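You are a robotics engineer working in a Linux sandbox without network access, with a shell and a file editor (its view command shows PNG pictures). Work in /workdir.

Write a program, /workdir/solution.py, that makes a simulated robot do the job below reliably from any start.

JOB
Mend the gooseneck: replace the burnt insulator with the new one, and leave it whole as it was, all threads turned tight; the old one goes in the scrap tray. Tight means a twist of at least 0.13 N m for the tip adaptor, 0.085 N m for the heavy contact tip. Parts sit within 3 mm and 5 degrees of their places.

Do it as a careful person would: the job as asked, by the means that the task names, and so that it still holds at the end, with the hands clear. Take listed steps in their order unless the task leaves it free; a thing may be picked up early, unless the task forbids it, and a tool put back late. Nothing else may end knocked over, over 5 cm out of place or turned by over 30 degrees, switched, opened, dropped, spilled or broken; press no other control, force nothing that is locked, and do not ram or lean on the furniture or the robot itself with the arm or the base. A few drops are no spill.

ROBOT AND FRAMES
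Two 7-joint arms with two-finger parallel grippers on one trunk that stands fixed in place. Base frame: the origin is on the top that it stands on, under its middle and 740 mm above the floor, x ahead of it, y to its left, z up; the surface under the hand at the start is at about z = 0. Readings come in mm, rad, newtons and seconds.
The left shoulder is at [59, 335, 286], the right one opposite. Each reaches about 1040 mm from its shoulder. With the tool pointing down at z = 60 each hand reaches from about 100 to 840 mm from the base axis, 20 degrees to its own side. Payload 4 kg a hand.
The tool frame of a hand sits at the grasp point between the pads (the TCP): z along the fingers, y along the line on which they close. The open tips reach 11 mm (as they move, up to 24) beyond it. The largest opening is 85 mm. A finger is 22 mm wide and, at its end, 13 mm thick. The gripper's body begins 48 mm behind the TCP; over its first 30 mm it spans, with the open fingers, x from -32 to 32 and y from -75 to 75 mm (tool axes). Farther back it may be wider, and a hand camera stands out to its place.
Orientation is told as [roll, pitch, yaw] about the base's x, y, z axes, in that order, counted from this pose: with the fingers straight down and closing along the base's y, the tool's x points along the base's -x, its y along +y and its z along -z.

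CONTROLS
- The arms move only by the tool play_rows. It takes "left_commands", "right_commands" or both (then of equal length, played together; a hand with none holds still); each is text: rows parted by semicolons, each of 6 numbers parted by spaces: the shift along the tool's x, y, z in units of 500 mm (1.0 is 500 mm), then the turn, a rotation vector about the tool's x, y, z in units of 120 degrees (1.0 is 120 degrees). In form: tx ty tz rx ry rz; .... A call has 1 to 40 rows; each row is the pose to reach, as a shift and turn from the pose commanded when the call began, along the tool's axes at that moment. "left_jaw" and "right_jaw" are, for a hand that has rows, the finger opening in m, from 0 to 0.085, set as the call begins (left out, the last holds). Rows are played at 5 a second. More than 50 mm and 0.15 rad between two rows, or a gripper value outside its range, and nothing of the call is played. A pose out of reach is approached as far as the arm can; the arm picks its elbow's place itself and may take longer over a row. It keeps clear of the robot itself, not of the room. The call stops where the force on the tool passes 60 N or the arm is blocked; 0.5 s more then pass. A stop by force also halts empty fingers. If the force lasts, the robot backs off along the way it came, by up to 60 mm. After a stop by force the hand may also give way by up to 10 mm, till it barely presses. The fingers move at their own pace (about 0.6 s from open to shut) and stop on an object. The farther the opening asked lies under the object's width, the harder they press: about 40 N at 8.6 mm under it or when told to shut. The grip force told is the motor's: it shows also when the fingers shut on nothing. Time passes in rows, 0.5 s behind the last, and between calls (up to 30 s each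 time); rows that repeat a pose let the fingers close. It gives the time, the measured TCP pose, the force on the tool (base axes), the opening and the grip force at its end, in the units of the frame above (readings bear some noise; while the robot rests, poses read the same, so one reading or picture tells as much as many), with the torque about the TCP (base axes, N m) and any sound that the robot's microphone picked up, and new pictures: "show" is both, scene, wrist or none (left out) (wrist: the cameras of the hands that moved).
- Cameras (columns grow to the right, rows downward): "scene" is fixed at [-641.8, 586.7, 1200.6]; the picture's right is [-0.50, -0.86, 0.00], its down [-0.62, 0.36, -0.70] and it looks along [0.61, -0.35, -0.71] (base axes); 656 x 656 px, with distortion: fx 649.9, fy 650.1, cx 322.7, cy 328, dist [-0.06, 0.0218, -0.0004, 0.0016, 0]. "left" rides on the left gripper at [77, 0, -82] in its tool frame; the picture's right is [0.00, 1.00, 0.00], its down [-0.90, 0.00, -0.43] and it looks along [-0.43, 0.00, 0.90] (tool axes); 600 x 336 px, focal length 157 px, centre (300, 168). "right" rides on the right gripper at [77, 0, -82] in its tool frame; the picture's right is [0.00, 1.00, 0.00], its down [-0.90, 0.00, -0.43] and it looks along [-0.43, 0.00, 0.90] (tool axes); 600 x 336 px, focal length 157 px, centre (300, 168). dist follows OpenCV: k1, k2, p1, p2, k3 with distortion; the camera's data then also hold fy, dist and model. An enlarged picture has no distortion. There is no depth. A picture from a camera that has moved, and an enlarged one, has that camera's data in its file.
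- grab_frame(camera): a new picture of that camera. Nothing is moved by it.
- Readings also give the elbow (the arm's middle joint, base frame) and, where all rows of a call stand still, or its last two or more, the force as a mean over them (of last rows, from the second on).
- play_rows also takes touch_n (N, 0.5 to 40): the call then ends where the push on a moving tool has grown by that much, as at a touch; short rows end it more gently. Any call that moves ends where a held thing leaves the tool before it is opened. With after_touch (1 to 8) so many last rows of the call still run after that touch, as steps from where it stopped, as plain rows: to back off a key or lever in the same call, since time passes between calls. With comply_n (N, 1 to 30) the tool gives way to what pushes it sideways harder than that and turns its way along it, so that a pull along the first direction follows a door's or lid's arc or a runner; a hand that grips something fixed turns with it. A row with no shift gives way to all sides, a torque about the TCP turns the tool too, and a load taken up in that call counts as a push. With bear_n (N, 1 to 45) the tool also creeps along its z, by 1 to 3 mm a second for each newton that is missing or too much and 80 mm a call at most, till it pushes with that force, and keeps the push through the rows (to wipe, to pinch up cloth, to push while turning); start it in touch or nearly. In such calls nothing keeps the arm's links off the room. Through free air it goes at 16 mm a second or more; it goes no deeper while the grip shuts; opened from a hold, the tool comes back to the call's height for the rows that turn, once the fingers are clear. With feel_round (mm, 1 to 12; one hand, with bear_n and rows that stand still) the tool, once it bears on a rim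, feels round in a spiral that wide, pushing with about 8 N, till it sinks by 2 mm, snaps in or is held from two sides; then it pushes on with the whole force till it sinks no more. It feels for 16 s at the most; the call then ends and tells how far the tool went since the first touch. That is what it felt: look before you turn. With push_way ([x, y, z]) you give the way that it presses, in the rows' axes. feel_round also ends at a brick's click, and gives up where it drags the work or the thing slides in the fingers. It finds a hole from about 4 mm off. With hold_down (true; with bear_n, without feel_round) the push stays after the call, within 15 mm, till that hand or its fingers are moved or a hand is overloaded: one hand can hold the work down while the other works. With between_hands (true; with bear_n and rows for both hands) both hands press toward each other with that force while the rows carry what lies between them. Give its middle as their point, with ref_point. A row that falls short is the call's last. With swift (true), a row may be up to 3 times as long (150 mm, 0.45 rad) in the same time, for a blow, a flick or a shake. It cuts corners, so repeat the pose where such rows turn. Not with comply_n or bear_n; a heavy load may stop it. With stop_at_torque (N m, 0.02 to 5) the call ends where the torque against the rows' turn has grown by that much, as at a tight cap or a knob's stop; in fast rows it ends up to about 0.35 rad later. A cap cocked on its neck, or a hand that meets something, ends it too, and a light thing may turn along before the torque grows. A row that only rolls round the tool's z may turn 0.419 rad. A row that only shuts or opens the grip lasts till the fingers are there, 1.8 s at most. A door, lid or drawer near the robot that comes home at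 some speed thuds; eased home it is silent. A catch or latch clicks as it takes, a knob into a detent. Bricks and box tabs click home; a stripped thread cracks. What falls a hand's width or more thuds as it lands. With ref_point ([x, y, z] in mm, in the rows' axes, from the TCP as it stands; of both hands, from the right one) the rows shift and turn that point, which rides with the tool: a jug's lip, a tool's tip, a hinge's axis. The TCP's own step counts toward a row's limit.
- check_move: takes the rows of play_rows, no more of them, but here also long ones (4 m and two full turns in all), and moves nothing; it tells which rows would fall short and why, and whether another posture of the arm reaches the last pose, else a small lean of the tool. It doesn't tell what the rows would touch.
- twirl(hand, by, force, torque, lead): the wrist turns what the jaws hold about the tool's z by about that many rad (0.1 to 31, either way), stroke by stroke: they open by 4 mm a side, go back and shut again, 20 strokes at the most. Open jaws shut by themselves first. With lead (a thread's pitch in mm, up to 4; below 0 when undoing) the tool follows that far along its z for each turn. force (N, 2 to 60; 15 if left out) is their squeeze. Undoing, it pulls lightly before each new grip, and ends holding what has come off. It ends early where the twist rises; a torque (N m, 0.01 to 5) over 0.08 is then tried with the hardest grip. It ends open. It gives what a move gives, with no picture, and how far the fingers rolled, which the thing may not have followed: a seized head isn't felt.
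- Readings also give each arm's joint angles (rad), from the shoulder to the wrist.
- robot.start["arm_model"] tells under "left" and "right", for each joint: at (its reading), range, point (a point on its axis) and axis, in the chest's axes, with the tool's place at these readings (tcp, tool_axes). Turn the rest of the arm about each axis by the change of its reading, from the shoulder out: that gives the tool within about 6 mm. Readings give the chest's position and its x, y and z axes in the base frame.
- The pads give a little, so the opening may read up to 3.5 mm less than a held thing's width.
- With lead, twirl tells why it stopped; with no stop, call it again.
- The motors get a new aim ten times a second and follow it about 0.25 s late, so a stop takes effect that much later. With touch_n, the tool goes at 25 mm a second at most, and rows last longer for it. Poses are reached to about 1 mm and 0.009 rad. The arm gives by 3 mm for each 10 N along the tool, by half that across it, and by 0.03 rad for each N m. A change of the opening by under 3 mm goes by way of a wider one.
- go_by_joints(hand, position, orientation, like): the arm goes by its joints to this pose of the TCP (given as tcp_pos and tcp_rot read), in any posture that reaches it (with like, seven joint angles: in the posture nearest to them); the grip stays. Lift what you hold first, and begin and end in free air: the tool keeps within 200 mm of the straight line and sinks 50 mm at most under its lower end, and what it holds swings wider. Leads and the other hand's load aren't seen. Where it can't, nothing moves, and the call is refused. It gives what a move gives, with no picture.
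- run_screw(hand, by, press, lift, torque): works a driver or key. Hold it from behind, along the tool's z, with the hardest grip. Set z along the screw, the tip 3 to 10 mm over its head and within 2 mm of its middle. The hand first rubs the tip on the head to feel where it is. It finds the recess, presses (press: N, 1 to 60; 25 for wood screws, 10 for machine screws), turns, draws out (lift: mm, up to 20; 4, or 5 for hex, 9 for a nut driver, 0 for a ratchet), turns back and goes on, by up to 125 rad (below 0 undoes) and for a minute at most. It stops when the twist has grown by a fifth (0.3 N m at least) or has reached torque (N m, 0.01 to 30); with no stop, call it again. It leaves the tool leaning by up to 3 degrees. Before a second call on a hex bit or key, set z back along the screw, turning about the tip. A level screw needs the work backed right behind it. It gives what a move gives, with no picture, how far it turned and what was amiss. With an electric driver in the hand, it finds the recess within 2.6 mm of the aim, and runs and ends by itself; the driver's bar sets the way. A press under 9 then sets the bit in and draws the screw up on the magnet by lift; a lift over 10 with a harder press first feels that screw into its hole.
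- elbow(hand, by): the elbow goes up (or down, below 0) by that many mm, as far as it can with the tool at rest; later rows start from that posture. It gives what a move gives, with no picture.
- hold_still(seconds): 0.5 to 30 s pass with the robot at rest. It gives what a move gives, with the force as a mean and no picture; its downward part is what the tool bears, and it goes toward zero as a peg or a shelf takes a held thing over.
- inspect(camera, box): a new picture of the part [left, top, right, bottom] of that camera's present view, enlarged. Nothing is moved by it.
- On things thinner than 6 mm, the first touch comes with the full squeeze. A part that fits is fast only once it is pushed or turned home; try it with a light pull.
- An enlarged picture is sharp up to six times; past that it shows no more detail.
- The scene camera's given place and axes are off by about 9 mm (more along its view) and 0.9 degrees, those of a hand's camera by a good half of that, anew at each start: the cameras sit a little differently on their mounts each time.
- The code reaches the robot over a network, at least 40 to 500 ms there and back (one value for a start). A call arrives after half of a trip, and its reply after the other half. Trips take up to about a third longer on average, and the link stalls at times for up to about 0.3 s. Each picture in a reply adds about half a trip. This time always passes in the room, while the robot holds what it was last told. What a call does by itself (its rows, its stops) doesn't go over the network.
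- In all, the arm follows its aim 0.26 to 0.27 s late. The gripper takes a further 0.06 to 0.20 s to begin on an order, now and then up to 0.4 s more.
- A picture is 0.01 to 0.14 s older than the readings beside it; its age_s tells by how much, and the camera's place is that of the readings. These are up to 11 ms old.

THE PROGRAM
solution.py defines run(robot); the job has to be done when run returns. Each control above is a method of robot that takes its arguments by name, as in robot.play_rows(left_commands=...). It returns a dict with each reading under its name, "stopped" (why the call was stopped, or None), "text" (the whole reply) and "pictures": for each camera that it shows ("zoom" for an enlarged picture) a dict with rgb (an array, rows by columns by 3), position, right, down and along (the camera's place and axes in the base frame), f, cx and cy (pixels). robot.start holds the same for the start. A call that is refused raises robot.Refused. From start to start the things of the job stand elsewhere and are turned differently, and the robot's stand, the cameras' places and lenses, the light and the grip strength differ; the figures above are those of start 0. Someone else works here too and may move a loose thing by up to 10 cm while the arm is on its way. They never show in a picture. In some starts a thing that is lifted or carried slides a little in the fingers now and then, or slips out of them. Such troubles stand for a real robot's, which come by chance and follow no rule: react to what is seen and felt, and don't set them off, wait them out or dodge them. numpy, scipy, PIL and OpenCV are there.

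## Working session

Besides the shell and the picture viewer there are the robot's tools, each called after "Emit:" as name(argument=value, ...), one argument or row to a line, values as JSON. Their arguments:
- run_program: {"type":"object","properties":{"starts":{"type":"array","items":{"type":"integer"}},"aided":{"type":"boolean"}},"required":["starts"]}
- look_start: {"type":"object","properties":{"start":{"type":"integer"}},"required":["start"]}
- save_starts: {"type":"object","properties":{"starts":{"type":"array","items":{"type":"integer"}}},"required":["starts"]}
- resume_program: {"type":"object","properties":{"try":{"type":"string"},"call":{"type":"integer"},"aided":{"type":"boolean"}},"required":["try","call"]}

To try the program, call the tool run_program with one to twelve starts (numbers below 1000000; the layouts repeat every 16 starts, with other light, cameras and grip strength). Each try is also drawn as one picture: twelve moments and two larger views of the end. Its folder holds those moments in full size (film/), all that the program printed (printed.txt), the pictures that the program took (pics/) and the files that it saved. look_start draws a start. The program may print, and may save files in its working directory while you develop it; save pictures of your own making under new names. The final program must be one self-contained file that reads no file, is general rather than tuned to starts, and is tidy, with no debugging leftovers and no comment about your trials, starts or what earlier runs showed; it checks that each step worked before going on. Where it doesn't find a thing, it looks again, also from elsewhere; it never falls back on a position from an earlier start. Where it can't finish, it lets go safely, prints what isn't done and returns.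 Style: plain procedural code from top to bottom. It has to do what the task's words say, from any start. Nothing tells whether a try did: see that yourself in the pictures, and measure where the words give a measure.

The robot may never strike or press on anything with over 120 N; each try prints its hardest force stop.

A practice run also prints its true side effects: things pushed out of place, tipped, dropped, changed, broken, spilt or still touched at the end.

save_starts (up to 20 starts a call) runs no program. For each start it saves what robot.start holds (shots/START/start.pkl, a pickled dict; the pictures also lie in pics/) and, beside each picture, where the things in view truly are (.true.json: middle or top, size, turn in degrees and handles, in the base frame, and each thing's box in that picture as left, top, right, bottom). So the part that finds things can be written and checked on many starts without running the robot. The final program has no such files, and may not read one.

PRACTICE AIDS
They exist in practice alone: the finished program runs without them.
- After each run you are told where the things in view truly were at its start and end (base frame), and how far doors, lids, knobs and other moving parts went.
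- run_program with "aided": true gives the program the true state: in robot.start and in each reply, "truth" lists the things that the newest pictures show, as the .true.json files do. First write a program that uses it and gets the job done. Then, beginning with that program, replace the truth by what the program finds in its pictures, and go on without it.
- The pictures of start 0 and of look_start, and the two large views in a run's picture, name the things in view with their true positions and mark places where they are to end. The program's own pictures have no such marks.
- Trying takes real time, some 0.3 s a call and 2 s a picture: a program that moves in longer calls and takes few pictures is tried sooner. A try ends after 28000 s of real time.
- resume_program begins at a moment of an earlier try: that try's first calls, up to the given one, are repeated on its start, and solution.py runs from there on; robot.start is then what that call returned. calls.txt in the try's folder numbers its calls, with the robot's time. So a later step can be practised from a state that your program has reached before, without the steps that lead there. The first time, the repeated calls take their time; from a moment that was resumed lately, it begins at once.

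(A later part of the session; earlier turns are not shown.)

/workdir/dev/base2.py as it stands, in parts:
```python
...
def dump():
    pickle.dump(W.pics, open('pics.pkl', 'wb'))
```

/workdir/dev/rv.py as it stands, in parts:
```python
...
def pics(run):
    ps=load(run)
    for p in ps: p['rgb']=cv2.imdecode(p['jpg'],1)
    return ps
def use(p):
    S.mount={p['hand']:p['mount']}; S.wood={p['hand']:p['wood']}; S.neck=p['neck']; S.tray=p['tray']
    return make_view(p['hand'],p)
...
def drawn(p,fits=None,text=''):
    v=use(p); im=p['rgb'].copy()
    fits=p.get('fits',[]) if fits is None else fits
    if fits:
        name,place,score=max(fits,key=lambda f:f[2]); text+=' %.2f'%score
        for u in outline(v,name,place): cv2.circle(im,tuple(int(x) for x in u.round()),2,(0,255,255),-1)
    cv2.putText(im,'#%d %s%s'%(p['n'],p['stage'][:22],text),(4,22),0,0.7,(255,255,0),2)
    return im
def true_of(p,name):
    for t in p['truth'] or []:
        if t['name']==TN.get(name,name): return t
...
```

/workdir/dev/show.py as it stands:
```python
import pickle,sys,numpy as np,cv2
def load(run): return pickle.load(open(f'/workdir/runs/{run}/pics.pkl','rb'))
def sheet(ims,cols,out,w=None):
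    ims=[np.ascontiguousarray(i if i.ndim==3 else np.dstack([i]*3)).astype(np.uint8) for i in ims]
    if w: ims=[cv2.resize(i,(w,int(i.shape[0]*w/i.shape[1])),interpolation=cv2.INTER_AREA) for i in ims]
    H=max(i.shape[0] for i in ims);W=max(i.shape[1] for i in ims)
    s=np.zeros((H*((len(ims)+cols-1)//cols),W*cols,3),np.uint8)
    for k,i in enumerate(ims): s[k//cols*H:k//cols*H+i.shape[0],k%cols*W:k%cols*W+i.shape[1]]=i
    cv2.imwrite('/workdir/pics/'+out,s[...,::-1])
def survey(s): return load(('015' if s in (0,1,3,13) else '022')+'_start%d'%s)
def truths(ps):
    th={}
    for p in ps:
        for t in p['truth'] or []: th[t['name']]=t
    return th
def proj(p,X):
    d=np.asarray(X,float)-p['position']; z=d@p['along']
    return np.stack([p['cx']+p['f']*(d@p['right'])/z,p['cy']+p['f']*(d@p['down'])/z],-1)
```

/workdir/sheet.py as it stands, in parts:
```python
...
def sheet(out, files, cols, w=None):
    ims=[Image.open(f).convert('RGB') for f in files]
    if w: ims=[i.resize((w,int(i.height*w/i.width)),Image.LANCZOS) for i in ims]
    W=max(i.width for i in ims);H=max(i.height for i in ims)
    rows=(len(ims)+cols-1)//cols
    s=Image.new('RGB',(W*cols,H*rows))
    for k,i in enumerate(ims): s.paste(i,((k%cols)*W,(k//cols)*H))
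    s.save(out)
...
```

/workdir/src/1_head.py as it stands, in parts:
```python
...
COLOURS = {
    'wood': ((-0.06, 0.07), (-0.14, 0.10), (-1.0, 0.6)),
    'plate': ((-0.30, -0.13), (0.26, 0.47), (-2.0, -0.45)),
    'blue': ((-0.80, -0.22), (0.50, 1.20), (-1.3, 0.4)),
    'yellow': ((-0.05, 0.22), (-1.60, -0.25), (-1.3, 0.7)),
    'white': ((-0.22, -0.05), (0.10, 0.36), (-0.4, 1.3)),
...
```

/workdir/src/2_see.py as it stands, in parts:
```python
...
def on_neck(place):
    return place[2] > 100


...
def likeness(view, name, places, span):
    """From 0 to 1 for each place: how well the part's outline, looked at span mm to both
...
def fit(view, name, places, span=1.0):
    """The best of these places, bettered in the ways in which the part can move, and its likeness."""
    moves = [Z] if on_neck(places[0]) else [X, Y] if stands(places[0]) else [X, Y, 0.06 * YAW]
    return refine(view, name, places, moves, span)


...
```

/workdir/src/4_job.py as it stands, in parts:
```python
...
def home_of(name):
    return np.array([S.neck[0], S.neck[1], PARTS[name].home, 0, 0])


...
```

```bash
cd /workdir && cat dev/hooks.py dev/drop.py dev/starts.py dev/rv.py dev/ed.py; cat /tmp/t.py 2>/dev/null; ls runs | tail -30
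```

```text
# ================= dev hooks
import pickle, traceback, time as _time
np.set_printoptions(precision=2, suppress=True, linewidth=220)
D = SimpleNamespace(f=None, pics=[], truth={}, n=0, depth=0, stage='')
def log(*a):
    if D.f is None: D.f = open('log.txt', 'w')
    print('%6.1f #%d' % (S.read['time_s'], D.n), ' ' * D.depth, *a, file=D.f, flush=True)
TN = {'nozzle': 'push-on nozzle', 'guard': 'spatter guard', 'head': 'heavy contact tip', 'burnt insulator': 'burnt insulator', 'new insulator': 'insulator'}
def tr(name):
    t = D.truth.get(TN.get(name, name))
    return 'T(%s tilt %s yaw %s @%d)' % (t['centre'], t['tilt'], t['yaw'], t['n']) if t and 'centre' in t else 'T(-)'
_call = call
def call(name, **a):
    r = _call(name, **a); D.n += 1
    if 'pictures' in r and r['pictures']:
        for t in r.get('truth') or []: D.truth[t['name']] = dict(t, n=D.n)
        for k, p in r['pictures'].items():
            if k == 'scene': continue
            q = {x: y for x, y in p.items() if x != 'rgb'}; h = a.get('camera', k)
            q.update(jpg=cv2.imencode('.png', p['rgb'])[1], hand=h, truth=r.get('truth'), n=D.n, stage=D.stage, mount=S.mount[h].copy(), wood=S.wood.get(h), aim=S.aim[h].copy(), place=dict(S.place), load=S.load[h] and vars(S.load[h]), neck=S.neck, tray=S.tray)
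            D.pics.append(q)
    if name in ('play_rows', 'go_by_joints', 'elbow'):
        h = a.get('hand') or ('left' if 'left_commands' in a else 'right')
        notes = [l[:140] for l in r['text'].split('\n') if not l.startswith(('time', 'left_', 'right_', 'chest', 'stops so far', 'hardest press')) and 'allow' not in l]
        notes = ['TOUCH' if 'as much as was asked' in l else l for l in notes]
        log('.', h[0], np.array(r[h + '_tcp_pos']), np.array(r[h + '_tcp_rot']), 'F', r[h + '_force'], 'Mz', r[h + '_moment'][2], 'w', r[h + '_grip_width'], 'e%d' % _swivel(h), 'J' + ','.join('%.1f' % q for q in r[h + '_joint angles']), {k: v for k, v in a.items() if 'commands' not in k and k not in ('like', 'push_way', 'position', 'orientation')} or '', notes or '')
        if 'left the tool' in (r['stopped'] or ''): log('TROUBLE drop')
    if name == 'check_move' and 'every row' not in r['text']: log('. check', r['text'][:200].replace('\n', ' '))
    return r
def _swivel(hand):
    position, axes = tool(hand)
    line = unit(position - 309 * axes[:, 2] - SHOULDER[hand])
    return (np.array(S.read[hand + '_elbow']) - SHOULDER[hand]) @ unit(np.cross(line, UP))
def wrap(fname, after=None):
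    f = globals()[fname]
    def g(*a, **k):
        short = [x if isinstance(x, (str, int, float, bool)) else x if isinstance(x, np.ndarray) and x.size < 7 else '[%d]' % len(x) if isinstance(x, list) else '_' for x in a]
        if after is None: log('>', fname, *short); D.stage = fname + ' ' + ' '.join(x for x in short if isinstance(x, str))
        D.depth += 1
        try: r = f(*a, **k)
        except Setback as e:
            if not getattr(e, 'told', 0): log('SETBACK', e); e.told = 1
            raise
        finally: D.depth -= 1
        if after: log('=', fname, *short, '->', after(r, *a))
        return r
    globals()[fname] = g
for n in 'find_the_gooseneck measure_the_gooseneck take_off loosen_adaptor scrap_burnt_insulator put_on screw_in_head back_off clear_hands search align_camera grab set_down release rest unscrew look_for_tray'.split(): wrap(n)
def _mid(name, p): return point_on(p, length_of(name) / 2 if name != 'head' else 52.5)
wrap('refine', lambda r, v, name, *a: '%.2f mid %s %s %s' % (r[1], _mid(name, r[0]), r[0][3:], tr(name)))
wrap('go', lambda r, *a: r)
wrap('lower', lambda r, *a: '%.1f' % r)
wrap('tighten', lambda r, *a: r)
wrap('calibrate', lambda r, *a: (r, S.mount[a[0][0].hand] * [1, 1, 1, 1e3, 1e3, 1e3]))
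wrap('wrist_limit', lambda r, h, *a: np.degrees(r - bearing(h, S.neck)).round())
for n, t in (('find_tray', 'scrap tray'), ('find_gooseneck', 'push-on nozzle'), ('find_leaflet', 'leaflet')): wrap(n, lambda r, *a, t=t: '%s %s' % (r, tr(t)))
_run = run
def run(robot):
    try: _run(robot)
    except SystemExit: pass
    except Exception: print(traceback.format_exc()[-900:]); log(traceback.format_exc())
    finally:
        pickle.dump(D.pics, open('pics.pkl', 'wb')); np.save('bare.npy', S.bare)
_refine = refine
def refine(view, name, *a):
    r = _refine(view, name, *a)
    for q in D.pics[::-1]:
        if np.allclose(q['position'], view.position) and q['f'] == view.f: q.setdefault('fits', []).append((name, r[0], r[1])); break
    return r

# ---- fault injection (practice only): opens the fingers in the middle of a carry
LAY = {}
import glob as _glob
_FAULTS = FAULTS
_begin = begin
def begin(robot):
    _begin(robot)
    key = tuple(np.round(robot.start['left_tcp_pos'][:2], -1))
    best = min(STARTS, key=lambda k: np.linalg.norm(np.r_[robot.start['left_tcp_pos'], robot.start['right_tcp_pos']] - STARTS[k]))
    D.faults = list(_FAULTS.get(best, [])); D.carries = {}
    log('layout', best, D.faults)
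_travel = travel
def travel(hand, goals, above=0, jaw=None):
    goal = _travel(hand, goals, above, jaw)
    load = S.load[hand]
    if load and goal is not None:
        kind = 'neck' if apart(goal, S.neck) < 30 else 'bench'
        if (load.name, kind) in D.faults:
            D.faults.remove((load.name, kind)); log('INJECT drop', load.name, kind)
            if kind == 'neck': shift(hand, 45 * np.r_[toward(S.neck[2] + 4.0), 0, 0], 20)
            else: shift(hand, 30 * Z, 20)
            load_, S.load[hand] = load, None
            play(hand, [S.aim[hand] + 0.25 * PITCH])
            set_jaw(hand, 45); set_jaw(hand, 0)
            S.load[hand] = load_
            raise Setback('the %s slipped out of the fingers' % lose(hand))
    return goal
_grab = grab
def grab(name, user):
    """'low': the part is laid on its side on a free spot, as a gentle stand-in for a drop"""
    hand = _grab(name, user)
    if (name, 'low') in D.faults:
        D.faults.remove((name, 'low')); log('INJECT low', name)
        for spot in free_spots({hand}, S.last_seen[name])[2:]:
            poses = [holding_pose(hand, spot[:3] + (radius_of(name) + 22) * UP, length_of(name) / 2, bearing(hand, spot) + roll, 1.15) for roll in ROLLS]
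            if _travel(hand, ranked(hand, poses, 40)[:4], 5) is not None: break
        load_, S.load[hand] = S.load[hand], None
        set_jaw(hand, 45); shift(hand, 60 * Z); set_jaw(hand, 0)
        S.load[hand] = load_
        raise Setback('the %s slipped out of the fingers' % lose(hand))
    return hand

STARTS = {0: [360.4, 515.7, 416.9, 375.2, 29.0, 461.8], 1: [368.9, -72.9, 359.9, 369.3, -559.5, 381.6], 2: [376.1, -7.3, 454.4, 375.0, -509.3, 380.0], 3: [309.8, 339.9, 439.5, 373.0, 48.9, 413.1], 4: [460.0, -3.8, 360.4, 355.6, -498.5, 423.5], 5: [458.7, -31.4, 406.6, 377.6, -500.5, 388.6], 6: [372.4, -52.7, 462.4, 365.8, -401.7, 456.6], 7: [453.0, -78.8, 360.1, 412.8, -472.0, 392.4], 8: [374.4, -36.6, 468.4, 307.1, -448.2, 467.1], 9: [459.9, -2.6, 360.2, 405.3, -478.2, 415.8], 10: [306.5, 448.6, 413.7, 369.3, 71.7, 386.1], 11: [369.8, -69.1, 388.7, 354.3, -521.9, 439.5], 12: [458.6, -32.4, 360.4, 265.0, -266.9, 467.8], 13: [372.6, -51.3, 359.8, 410.7, -560.1, 381.6], 14: [459.5, -25.5, 360.3, 294.5, -456.6, 429.0], 15: [342.3, 307.1, 409.4, 460.0, 8.6, 360.7]}
import sys,time; sys.path.insert(0,'/workdir/dev')
from show import *
import glob
exec(''.join(open(f).read() for f in sorted(glob.glob('/workdir/src/*.py'))))
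np.set_printoptions(precision=2,suppress=True,linewidth=200)
TN = {'nozzle': 'push-on nozzle', 'guard': 'spatter guard', 'head': 'heavy contact tip', 'burnt insulator': 'burnt insulator', 'new insulator': 'insulator'}
def pics(run):
    ps=load(run)
    for p in ps: p['rgb']=cv2.imdecode(p['jpg'],1)
    return ps
def use(p):
    S.mount={p['hand']:p['mount']}; S.wood={p['hand']:p['wood']}; S.neck=p['neck']; S.tray=p['tray']
    return make_view(p['hand'],p)
def outline(view,name,place):
    points = contour(name, stands(place))
    height, radius, angle = (np.array([p[k] for p in points])[:, None] for k in range(3))
    axis=axis_of(place); sight=camera(view)[0]-point_on(place,length_of(name)/2); facing=sight@axis
    near=unit(sight-facing*axis)*(1 if facing>0 else -1)
    return project(view,place[:3]+height*axis+radius*(np.cos(angle)*near+np.sin(angle)*np.cross(axis,near)))
def drawn(p,fits=None,text=''):
    v=use(p); im=p['rgb'].copy()
    fits=p.get('fits',[]) if fits is None else fits
    if fits:
        name,place,score=max(fits,key=lambda f:f[2]); text+=' %.2f'%score
        for u in outline(v,name,place): cv2.circle(im,tuple(int(x) for x in u.round()),2,(0,255,255),-1)
    cv2.putText(im,'#%d %s%s'%(p['n'],p['stage'][:22],text),(4,22),0,0.7,(255,255,0),2)
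    return im
def true_of(p,name):
    for t in p['truth'] or []:
        if t['name']==TN.get(name,name): return t
if __name__=='__main__':
    ps=pics(sys.argv[1]); a,b=(int(sys.argv[2]),int(sys.argv[3])) if len(sys.argv)>3 else (0,1e9)
    sel=[p for p in ps if a<=p['n']<=b and (p['f']>160 or len(sys.argv)>4)]
    print(len(sel),[p['rgb'].shape for p in sel][:3])
    sheet([drawn(p) for p in sel],6 if len(sel)>8 else 4,'v.png',w=320 if len(sel)>8 else 480)
import re
def sub(file, old, new):
    s=open('/workdir/src/'+file).read()
    assert s.count(old)==1,(file,s.count(old),old[:80])
    open('/workdir/src/'+file,'w').write(s.replace(old,new))
def fn(file, name, new):
    s=open('/workdir/src/'+file).read()
    m=re.search(r'^def %s\(.*?(?=^def |^# ---|^class |\Z)'%name,s,re.S|re.M); assert m,name
    open('/workdir/src/'+file,'w').write(s[:m.start()]+(new.strip('\n')+'\n\n\n' if new else '')+s[m.end():])
__name__='x'; exec(open('/workdir/dev/rv.py').read())
import os
def locate(view,name,place,reach):
    sight=np.r_[unit(point_on(place,length_of(name))-camera(view)[0]),0,0]
    moves=[X,Y,3*sight]+([] if stands(place) else [0.06*YAW])
    return refine(view,name,np.vstack([around(place+d*sight,reach,1) for d in (-7,0,7)]),moves)
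def calibrate2(views,name,places,height,w=0.12):
    top=length_of(name)*axis_of(places[0])
    seen=[(point_on(place,length_of(name))-camera(view)[0])@camera(view)[1] for view,place in zip(views,places)]
    def misfit(guess):
        point=np.r_[guess[:2],height]+top
        errors=[]
        for view,s in zip(views,seen):
            pos,axes=camera(view,guess[2:]); e=(point-pos)@axes-s
            errors.append(e-(1-w)*(e@unit(s))*unit(s))
        return np.r_[np.ravel(errors),0.2*guess[2:5]/3.5,0.2*guess[5:]/0.006]
    r=least_squares(misfit,np.r_[places[0][:2],np.zeros(6)],x_scale=[1]*5+[0.005]*3)
    S.mount[views[0].hand]=r.x[2:]
    return np.r_[r.x[:2],height,places[0][3:]],np.abs(r.fun[:-6]).max()
rows=[]
for run in sorted(os.listdir('runs')):
    if not run.startswith(('031','034','035','032')) or run in('034_start4',): continue
    al=pics(run)
    ps=[p for p in al if p['stage'].startswith('align_camera') and p.get('fits') and p['fits'][0][0]=='nozzle'][:5]
    hand=ps[0]['hand']; views=[use(p) for p in ps]; S.mount={hand:np.zeros(6)}
    t=np.array(true_of(ps[0],'nozzle')['centre'])
    f=[locate(v,'nozzle',p['fits'][0][1],5) for v,p in zip(views,ps)]
    place,mis=calibrate2(views,'nozzle',[x[0] for x in f],125)
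    f2=[locate(v,'nozzle',place,2) for v in views]
    place,mis=calibrate2(views,'nozzle',[x[0] for x in f2],125)
    new=S.mount[hand].copy()
    later=[p for p in al if p['hand']==hand and p['n']>ps[-1]['n'] and p.get('fits') and p['f']>400]
    old=later[0]['mount']; res={0:[],1:[]}
    for p in later:
        name,pl,sc=max(p['fits'],key=lambda f:f[2]); tt=true_of(p,name)
        if sc<0.4 or tt is None or not stands(pl): continue
        for k,m in enumerate((old,new)):
            v=use(p); S.mount={hand:m}
            if on_neck(pl):
                xy=(pl[:2] if k==0 else place[:2]); q,s=fit(v,name,np.r_[xy,pl[2:]]+np.arange(-4,5)[:,None]*Z)
            else: q,s=fit(v,name,around(pl,3,1))
            e=point_on(q,length_of(name)/2 if name!='head' else 52.5)-tt['centre']
            res[k].append((s,on_neck(pl),*e))
    r0,r1=np.array(res[0]),np.array(res[1])
    st=lambda r:'sc %.2f/%.2f dz %.1f xy %.1f'%(r[:,0].min(),r[:,0].mean(),np.abs(r[r[:,1]>0,4]).max(),np.linalg.norm(r[r[:,1]==0,2:4],axis=1).max())
    print(run[2:],'first %.2f>%.2f'%(min(p['fits'][0][2] for p in ps),min(x[1] for x in f)),'mis %.2f'%mis,'neck',(later[0]['neck'][:2]-t[:2]).round(1),(place[:2]-t[:2]).round(1),'mz %.1f>%.1f'%(old[2],new[2]),'|',st(r0),'|',st(r1),flush=True)
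032_start5
032_start6
032_start7
032_start9
033_start3
034_start0
034_start10
034_start15
034_start3
034_start4
034_start8
035_start1
035_start10
035_start11
035_start13
035_start14
035_start4
035_start5
035_start6
035_start7
035_start9
036_start5
037_start0
037_start10
037_start5
037_start9
038_start0
038_start10
038_start5
038_start9
```

```bash
cd /workdir && cp -r src src_038 && grep -n "refine\|SETBACK\|calibrate\|^.*> " runs/035_start9/log.txt | cut -c1-200 | head -80; cat runs/035_start9/printed.txt | head
```

```text
2:   0.0 #0  > find_the_gooseneck
10:  21.3 #20   = find_gooseneck [6] -> [ 160.  -160.     1.6] T([158.0, -155.0, 165.0] tilt 0 yaw 90.0 @20)
11:  21.3 #20  > measure_the_gooseneck
12:  21.3 #20    > rest right
16:  36.8 #24   = go left [17] -> [ 160.   -160.    245.      3.53    0.  ]
17:  36.8 #24   > align_camera left nozzle
19:  38.4 #26    = go left [2] -> [ 160.   -160.    290.      3.53    0.  ]
20:  38.4 #27    = refine _ nozzle _ [2] -> 0.76 mid [ 154.5  -153.75  165.  ] [0. 0.] T([158.0, -155.0, 165.0] tilt 0 yaw 90.0 @27)
22:  42.5 #30    = go left [2] -> [ 154.5  -153.75  290.      4.53    0.  ]
23:  42.5 #31    = refine _ nozzle _ [2] -> 0.73 mid [ 155.5 -158.   165. ] [0. 0.] T([158.0, -155.0, 165.0] tilt 0 yaw 90.0 @31)
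25:  47.4 #34    = go left [2] -> [ 155.5  -158.    265.      2.53    0.  ]
26:  47.4 #35    = refine _ nozzle _ [2] -> 0.66 mid [ 157.5  -150.25  165.  ] [0. 0.] T([158.0, -155.0, 165.0] tilt 0 yaw 90.0 @35)
28:  52.2 #38    = go left [2] -> [ 157.5  -150.25  245.      4.53    0.  ]
29:  52.2 #39    = refine _ nozzle _ [2] -> 0.52 mid [ 154.   -158.75  165.  ] [0. 0.] T([158.0, -155.0, 165.0] tilt 0 yaw 90.0 @39)
31:  55.5 #41    = go left [2] -> [ 154.   -158.75  245.      3.53    0.  ]
32:  55.5 #42    = refine _ nozzle _ [2] -> 0.57 mid [ 152.25 -154.25  165.  ] [0. 0.] T([158.0, -155.0, 165.0] tilt 0 yaw 90.0 @42)
33:  55.5 #42    = calibrate [5] nozzle [5] -> ((array([ 158.43, -155.25,  125.  ,    0.  ,    0.  ]), np.float64(0.7927484668227005)), array([ 4.28, -4.68,  3.96, -9.7 , -8.63, -6.65]))
34:  55.5 #42    = refine _ nozzle _ [2] -> 0.87 mid [ 158.68 -155.25  165.  ] [0. 0.] T([158.0, -155.0, 165.0] tilt 0 yaw 90.0 @42)
35:  55.5 #42    = refine _ nozzle _ [2] -> 0.86 mid [ 158.68 -155.25  165.  ] [0. 0.] T([158.0, -155.0, 165.0] tilt 0 yaw 90.0 @42)
36:  55.5 #42    = refine _ nozzle _ [2] -> 0.81 mid [ 158.93 -155.25  165.  ] [0. 0.] T([158.0, -155.0, 165.0] tilt 0 yaw 90.0 @42)
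37:  55.5 #42    = refine _ nozzle _ [2] -> 0.76 mid [ 158.43 -155.5   165.  ] [0. 0.] T([158.0, -155.0, 165.0] tilt 0 yaw 90.0 @42)
38:  55.5 #42    = refine _ nozzle _ [2] -> 0.83 mid [ 158.43 -155.    165.  ] [0. 0.] T([158.0, -155.0, 165.0] tilt 0 yaw 90.0 @42)
39:  55.5 #42    = calibrate [5] nozzle [5] -> ((array([ 158.69, -155.37,  125.  ,    0.  ,    0.  ]), np.float64(0.20753314465256306)), array([ 4.43, -3.34,  6.3 , -2.64, -8.74, -4.13]))
40:  55.5 #42   = find_gooseneck [9] [ 160.  -160.     1.6] -> [ 160.   -160.      1.58] T([158.0, -155.0, 165.0] tilt 0 yaw 90.0 @42)
41:  55.5 #45   = wrist_limit left -1 -> 20.0
42:  55.5 #48   = wrist_limit left 1 -> 341.0
43:  55.5 #48   = find_tray [9] -> [ 95. 175.   1.] T([96.0, 177.0, 13.0] tilt 0 yaw 56.0 @42)
44:  55.5 #48   = find_leaflet [9] -> [ -85.  -285.     1.4] T([-184.0, -270.0, 133.0] tilt 0 yaw 80.0 @42)
45:  55.5 #48  > take_off nozzle
46:  55.5 #48   > grab nozzle left
48:  60.5 #50    = go left [14] 72 43 -> [ 158.69 -155.37  173.      3.53    0.  ]
49:  60.5 #51    = refine _ nozzle _ [1] 1.0 -> 0.88 mid [ 158.69 -155.37  165.25] [0. 0.] T([158.0, -155.0, 165.0] tilt 0 yaw 90.0 @51)
53:  67.1 #55    = lower left [ 158.69 -155.37  173.25    3.53    0.  ] 0 4 -> 0.0
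56:  71.3 #57   > set_down left left
58:  74.6 #59    = go left [6] 45 -> [ 265.55 -184.88   46.95    3.36    0.  ]
61:  80.3 #61    = lower left [ 265.55 -184.88   46.95    3.36    0.  ] 16 2.5 -> 0.8
62:  80.3 #61    > release left [ 265. -185.    0.    0.    0.]
65:  83.4 #64     = refine _ nozzle _ [2] 1.0 -> 0.88 mid [ 268.25 -184.75   40.  ] [0. 0.] T([268.0, -185.0, 40.0] tilt 0 yaw 80.0 @64)
66:  83.4 #64  > take_off guard
67:  83.4 #64   > grab guard left
69:  86.5 #66    = go left [14] 55 35.6 -> [ 158.69 -155.37  197.5     3.53    0.  ]
70:  86.5 #67    = refine _ guard _ [1] 1.0 -> 0.73 mid [ 158.69 -155.37  177.5 ] [0. 0.] T([158.0, -155.0, 178.0] tilt 0 yaw 90.0 @67)
74:  92.2 #71    = lower left [ 158.69 -155.37  197.5     3.53    0.  ] 0 4 -> 0.0
77:  95.5 #73   > set_down left left
79:  99.3 #75    = go left [6] 45 -> [259.45 -55.18  26.7    3.46   0.  ]
82: 105.0 #77    = lower left [259.45 -55.18  26.7    3.46   0.  ] 16 2.5 -> 0.2
83: 105.0 #77    > release left [260. -55.   0.   0.   0.]
86: 107.7 #80     = refine _ guard _ [2] 1.0 -> 0.93 mid [262.25 -53.     7.  ] [0. 0.] T([261.0, -53.0, 7.0] tilt 0 yaw 86.0 @80)
87: 107.7 #80     = refine _ guard _ [3] 1.0 -> 0.62 mid [263.5 -52.   10.3] [1.4  1.57] T([261.0, -53.0, 7.0] tilt 0 yaw 86.0 @80)
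88: 107.7 #80  > loosen_adaptor
90: 111.0 #82   = go left [5] 55 33.4 -> [ 158.69 -155.37  199.5     3.67    0.  ]
91: 111.0 #83   = refine _ head _ [1] 1.0 -> 0.61 mid [ 158.69 -155.37  182.75] [0. 0.] T([158.0, -155.0, 182.0] tilt 0 yaw 90.0 @83)
95: 123.9 #87   = lower left [ 158.69 -155.37  166.  ] 0 4 -> 0.0
101: 129.9 #92  > take_off head
102: 129.9 #92   > grab head left
104: 131.9 #94    = go left [5] 55 33.4 -> [ 158.69 -155.37  199.75    0.01    0.  ]
105: 131.9 #95    = refine _ head _ [1] 1.0 -> 0.58 mid [ 158.69 -155.37  182.  ] [0. 0.] T([158.0, -155.0, 182.0] tilt 0 yaw 120.0 @95)
109: 137.5 #99    = lower left [ 158.69 -155.37  199.5     0.01    0.  ] 0 4 -> 0.0
111: 138.8 #100    > unscrew left
144: 225.2 #132   > set_down left left
146: 228.5 #134    = go left [6] 45 -> [168.66  40.2   69.5    2.99   0.  ]
149: 234.2 #136    = lower left [168.66  40.2   69.5    2.99   0.  ] 16 2.5 -> 0.3
150: 234.2 #136    > release left [170.  40.   0.   0.   0.]
153: 236.8 #139     = refine _ head _ [2] 1.0 -> 0.70 mid [169.25  35.25  52.5 ] [0. 0.] T([168.0, 36.0, 52.0] tilt 0 yaw 112.0 @139)
154: 236.8 #139  > scrap_burnt_insulator
155: 236.8 #139   > grab burnt insulator left
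157: 240.0 #141    = go left [14] 55 36.0 -> [ 158.69 -155.37  151.5     2.83    0.  ]
158: 240.0 #142    = refine _ burnt insulator _ [1] 1.0 -> 0.96 mid [ 158.69 -155.37  132.75] [0. 0.] T([158.0, -155.0, 133.0] tilt 0 yaw 90.0 @142)
162: 245.6 #146    = lower left [ 158.69 -155.37  151.5     2.83    0.  ] 0 4 -> 0.0
166: 252.7 #150   = go left [16] 90 -> [ 97.92 170.55  31.2    2.15  -0.3 ]
169: 261.0 #153   = lower left [ 97.92 170.55  31.2    2.15  -0.3 ] 8 3 -> 0.9
170: 261.0 #153   > release left [ 99.16 175.03   4.     0.     0.  ]
173: 263.7 #156    = refine _ burnt insulator _ [2] 1.0 -> 0.98 mid [ 93.66 175.28  12.  ] [0. 0.] T([93.0, 176.0, 12.0] tilt 0 yaw 50.0 @156)
174: 263.7 #156    = refine _ burnt insulator _ [3] 1.0 -> 0.70 mid [ 95.91 173.53  14.5 ] [0.3  1.57] T([93.0, 176.0, 12.0] tilt 0 yaw 50.0 @156)
175: 263.7 #156  > put_on new insulator
176: 263.7 #156   > grab new insulator left
178: 271.6 #158    = go left [6] 55 36.0 -> [  70.   -125.     26.5    -0.15    0.  ]
179: 271.6 #159    = refine _ new insulator _ [2] 1.0 -> 0.97 mid [  64.5 -121.     8. ] [0. 0.] T([64.0, -121.0, 8.0] tilt 0 yaw -170.0 @159)
180: 271.6 #159    = refine _ new insulator _ [3] 1.0 -> 0.76 mid [  63.   -121.25   10.5 ] [1.14 1.57] T([64.0, -121.0, 8.0] tilt 0 yaw -170.0 @159)
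182: 273.6 #161    = go left [9] 55 36.0 -> [  64.5  -121.     26.5    -0.16    0.  ]
The gooseneck is mended.
```

```bash
cd /workdir && grep -n "refine\|SETBACK\|calibrate\|^.*> " runs/035_start9/log.txt | cut -c1-170 | tail -n +81 | grep -v "go left\|lower"
```

```text
183: 273.6 #162    = refine _ new insulator _ [2] 1.0 -> 0.97 mid [  64.75 -121.      8.  ] [0. 0.] T([64.0, -121.0, 8.0] tilt 0 yaw -170.0 @162)
184: 273.6 #162    = refine _ new insulator _ [3] 1.0 -> 0.76 mid [  62.75 -121.25   10.5 ] [1.34 1.57] T([64.0, -121.0, 8.0] tilt 0 yaw -170.0 @162)
197: 306.7 #173   > release left [ 158.69 -155.37  125.      0.      0.  ]
200: 310.1 #176    = refine _ new insulator _ [1] 1.0 -> 0.87 mid [ 158.69 -155.37  131.75] [0. 0.] T([158.0, -155.0, 133.0] tilt 0 yaw 179.0 @176)
201: 310.1 #176  > put_on head
202: 310.1 #176   > grab head left
205: 313.1 #179    = refine _ head _ [2] 1.0 -> 0.58 mid [169.25  35.5   52.5 ] [0. 0.] T([168.0, 36.0, 52.0] tilt 0 yaw 112.0 @179)
218: 337.7 #190   > release left [ 158.69 -155.37  134.5     0.      0.  ]
221: 340.8 #193    = refine _ head _ [1] 1.0 -> 0.45 mid [ 158.69 -155.37  179.5 ] [0. 0.] T([158.0, -155.0, 186.0] tilt 0 yaw 102.0 @193)
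222: 340.8 #193  > screw_in_head
225: 342.6 #196   = refine _ head _ [1] 1.0 -> 0.45 mid [ 158.69 -155.37  179.5 ] [0. 0.] T([158.0, -155.0, 186.0] tilt 0 yaw 102.0 @196)
258: 438.6 #228   = tighten left -> True
261: 442.0 #231   = refine _ head _ [1] 1.0 -> 0.54 mid [ 158.69 -155.37  182.5 ] [0. 0.] T([158.0, -155.0, 182.0] tilt 0 yaw 64.0 @231)
262: 442.0 #231  > put_on guard
263: 442.0 #231   > grab guard left
266: 445.5 #234    = refine _ guard _ [2] 1.0 -> 0.92 mid [262.25 -53.     7.  ] [0. 0.] T([261.0, -53.0, 7.0] tilt 0 yaw 86.0 @234)
267: 445.5 #234    = refine _ guard _ [3] 1.0 -> 0.66 mid [263.5 -53.   10.3] [3.15 1.57] T([261.0, -53.0, 7.0] tilt 0 yaw 86.0 @234)
280: 466.7 #245   > release left [ 158.69 -155.37  171.      0.      0.  ]
283: 469.7 #248    = refine _ guard _ [1] 1.0 -> 0.67 mid [ 158.69 -155.37  177.75] [0. 0.] T([158.0, -155.0, 178.0] tilt 0 yaw 90.0 @248)
284: 469.7 #248  > put_on nozzle
285: 469.7 #248   > grab nozzle left
288: 472.8 #251    = refine _ nozzle _ [2] 1.0 -> 0.87 mid [ 268.  -184.5   40. ] [0. 0.] T([268.0, -185.0, 40.0] tilt 0 yaw 80.0 @251)
303: 502.3 #264   > release left [ 158.69 -155.37  125.      0.      0.  ]
306: 506.4 #267    = refine _ nozzle _ [1] 1.0 -> 0.88 mid [ 158.69 -155.37  165.75] [0. 0.] T([158.0, -155.0, 165.0] tilt 0 yaw 90.0 @267)
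307: 506.4 #267  > clear_hands
308: 506.4 #267   > rest left
```

```bash
cd /workdir && cat > /tmp/u.py <<'E'
__name__='x'; exec(open('/workdir/dev/rv.py').read())
ps=pics('035_start9')
sel=[p for p in ps if p['n'] in (83,95,193,196,231,139)]
sheet([drawn(p) for p in sel],3,'v.png',w=600)
for p in sel:
    v=use(p)
    pl=np.r_[p['neck'][:2],130,0,0]+np.arange(-4,10)[:,None]*Z
    print(p['n'],likeness(v,'head',pl,1.0))
E
python3 /tmp/u.py
```

```text
83 [0.57 0.6  0.63 0.66 0.67 0.66 0.62 0.54 0.47 0.43 0.4  0.37 0.34 0.31]
95 [0.6  0.6  0.6  0.6  0.6  0.6  0.56 0.51 0.46 0.42 0.39 0.36 0.34 0.31]
139 [0. 0. 0. 0. 0. 0. 0. 0. 0. 0. 0. 0. 0. 0.]
193 [0.54 0.55 0.55 0.54 0.51 0.51 0.51 0.51 0.51 0.53 0.52 0.46 0.42 0.39]
196 [0.54 0.56 0.55 0.53 0.51 0.51 0.51 0.51 0.53 0.54 0.51 0.45 0.42 0.39]
231 [0.52 0.55 0.58 0.6  0.61 0.59 0.53 0.46 0.42 0.4  0.37 0.35 0.32 0.29]
```

View /workdir/pics/v.png

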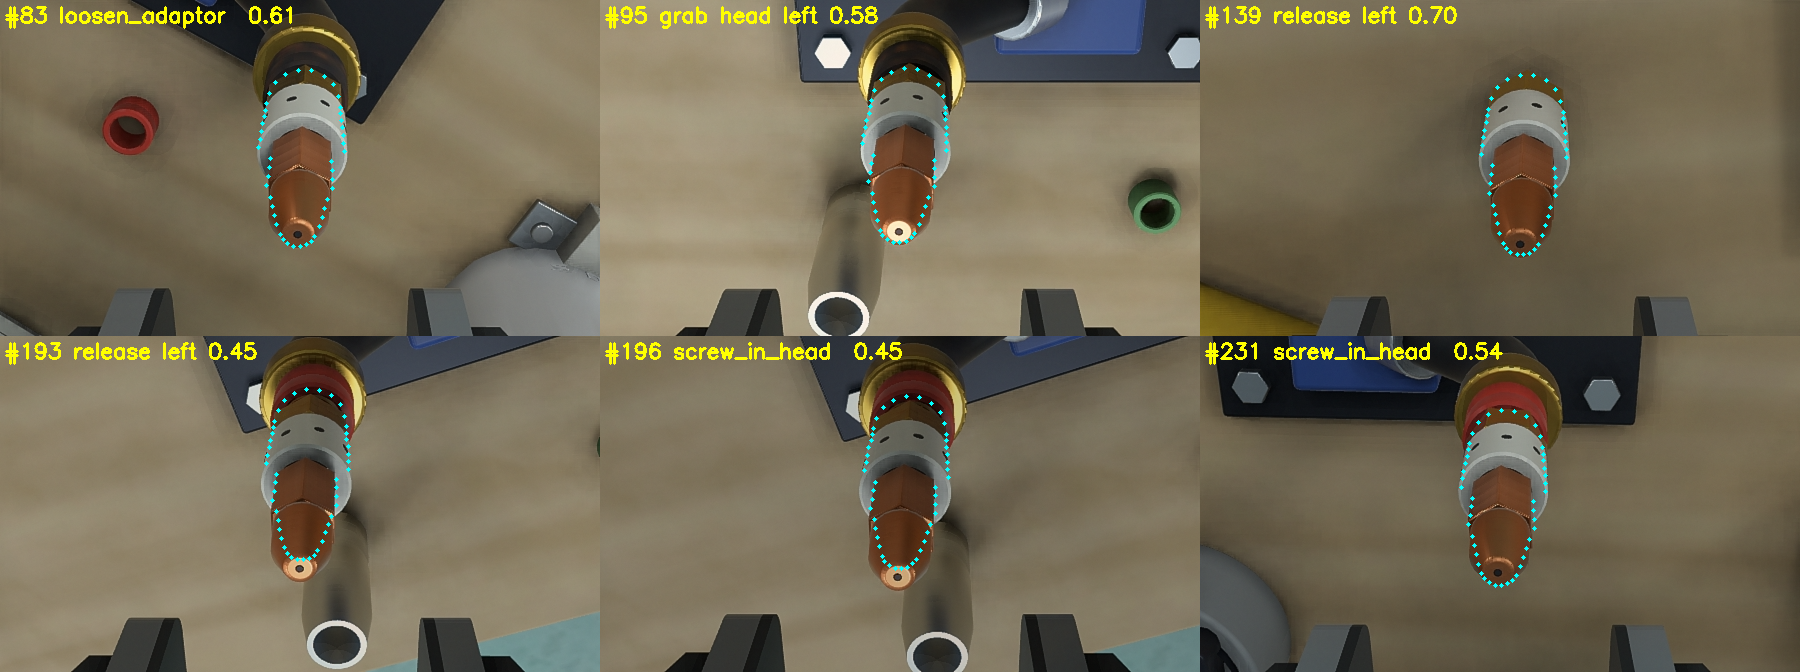

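```bash
cd /workdir && cat > /tmp/u.py <<'E'
__name__='x'; exec(open('/workdir/dev/rv.py').read())
import os,pickle
out=[]
for run in sorted(os.listdir('runs')):
    if run<'029' or not os.path.exists('runs/%s/pics.pkl'%run) or run[:3] in ('036','037','038'): continue
    for p in load(run):
        if p.get('fits') and p['f']>300 and not p['stage'].startswith(('align','search')):
            name,pl,sc=max(p['fits'],key=lambda f:f[2]); t=true_of(p,name)
            if t is None or sc<0.35: continue
            p['run']=run; out.append(p)
pickle.dump(out,open('/tmp/close.pkl','wb')); print(len(out))
E
python3 /tmp/u.py; ls -la /tmp/close.pkl
cat > /tmp/w.py <<'E'
__name__='x'; exec(open('/workdir/dev/rv.py').read())
import pickle
ps=pickle.load(open('/tmp/close.pkl','rb'))
COLOURS['any']=((-9,9),)*3
COLOURS['glint']=((-0.12, 0.80), (-0.50, 0.35), (-1.5, 1.5))
_c=contour
MODE=0
def contour(name,standing):
    pts=_c(name,standing)
    if name=='head' and MODE:
        pts=[(p[:5]+('any' if MODE==1 else 'glint',)) if p[4]==1 else p for p in pts]
        if MODE==3: pts+= [p for p in pts if p[4]==1]
    return pts
res=[]
for p in ps:
    name,pl,sc=max(p['fits'],key=lambda f:f[2]); t=true_of(p,name)
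    if name!='head' or not on_neck(pl): continue
    p['rgb']=cv2.imdecode(p['jpg'],1); v=use(p); r=[]
    for MODE in (0,1,2,3):
        q,s=fit(v,name,home_of(name)+np.arange(-2,22)[:,None]*Z)
        r+=[q[2]+52.5-t['centre'][2],s]
    res.append(r); del p['rgb']
    if max(abs(x) for x in r[::2])>2: print(p['run'],p['n'],p['stage'],t['centre'][2],np.array(r))
res=np.array(res); print(len(res)); print(res.min(0),res.mean(0),res.max(0),res.std(0),sep='\n')
E
python3 /tmp/w.py
```

```text
750
-rw-r--r-- 1 agent agent 162857755 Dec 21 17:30 /tmp/close.pkl
031_start41 88 grab head left 182.0 [-3.    0.55 -3.    0.56 -3.    0.56 -2.75  0.6 ]
031_start41 181 release left 186.0 [-3.25  0.51 -3.    0.51 -3.    0.51 -3.    0.57]
031_start41 184 screw_in_head  186.0 [-3.25  0.53 -3.    0.53 -3.    0.53 -3.25  0.58]
031_start44 91 grab head left 182.0 [-2.5   0.52 -1.25  0.61 -1.25  0.61 -1.25  0.64]
032_start3 435 screw_in_head  185.0 [-2.    0.49 -2.5   0.52 -2.5   0.51 -2.5   0.52]
032_start3 511 screw_in_head  183.0 [-2.5   0.46 -2.25  0.51 -2.25  0.5  -2.25  0.54]
032_start9 95 grab head left 182.0 [-5.25  0.52 -2.25  0.62 -2.25  0.62 -2.25  0.66]
032_start9 238 release left 186.0 [-7.    0.47 -2.    0.58 -2.    0.58 -2.    0.62]
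032_start9 241 screw_in_head  186.0 [-6.5   0.48 -2.    0.57 -2.    0.57 -2.    0.62]
035_start9 193 release left 186.0 [-6.5   0.45 -0.25  0.56 -0.25  0.56 -0.25  0.6 ]
035_start9 196 screw_in_head  186.0 [-6.5   0.45 -0.25  0.55 -0.25  0.55 -0.5   0.59]
174
[-7.    0.45 -3.    0.46 -3.    0.46 -3.25  0.51]
[-0.38  0.58 -0.16  0.59 -0.16  0.59 -0.19  0.64]
[1.25 0.72 1.25 0.72 1.25 0.72 1.   0.75]
[1.25 0.05 0.76 0.05 0.75 0.05 0.74 0.04]
```

```bash
cd /workdir && cat dev/fp.py; cat runs/038_start5/printed.txt | head -40
```

```text
# ---- false-positive survey (practice only)
def _survey():
    hand = S.worker
    keep = dict(S.place); bare = S.bare.copy()
    _zoom = globals()['zoom']; cache = {}
    def cz(hand, point, size):
        k = (tuple(S.aim[hand].round(2)), tuple(point.round(1)), size)
        if k not in cache: cache[k] = _zoom(hand, point, size)
        return cache[k]
    globals()['zoom'] = cz
    for station, roll in [(S.neck, np.pi), (S.neck, 1.6)] + [(p, np.pi) for p in with_neighbours(np.r_[S.neck[:2], 0])[1:]]:
        if go(hand, overhead(hand, station, 290, roll), jaw=85) is None: continue
        for name in ('nozzle', 'guard', 'head', 'burnt insulator'):
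            _home = globals()['home_of']
            globals()['home_of'] = lambda n: np.array([2000., 2000, 125, 0, 0])
            ok = scan(hand, name, np.r_[station[:2], 0])
            globals()['home_of'] = _home
            if ok: log('FP', name, S.place[name].round(1), 'eye', S.aim[hand].round())
            S.place = dict(keep); S.bare = bare.copy()
        cache.clear()
    raise SystemExit
def take_off(name): _survey()
```

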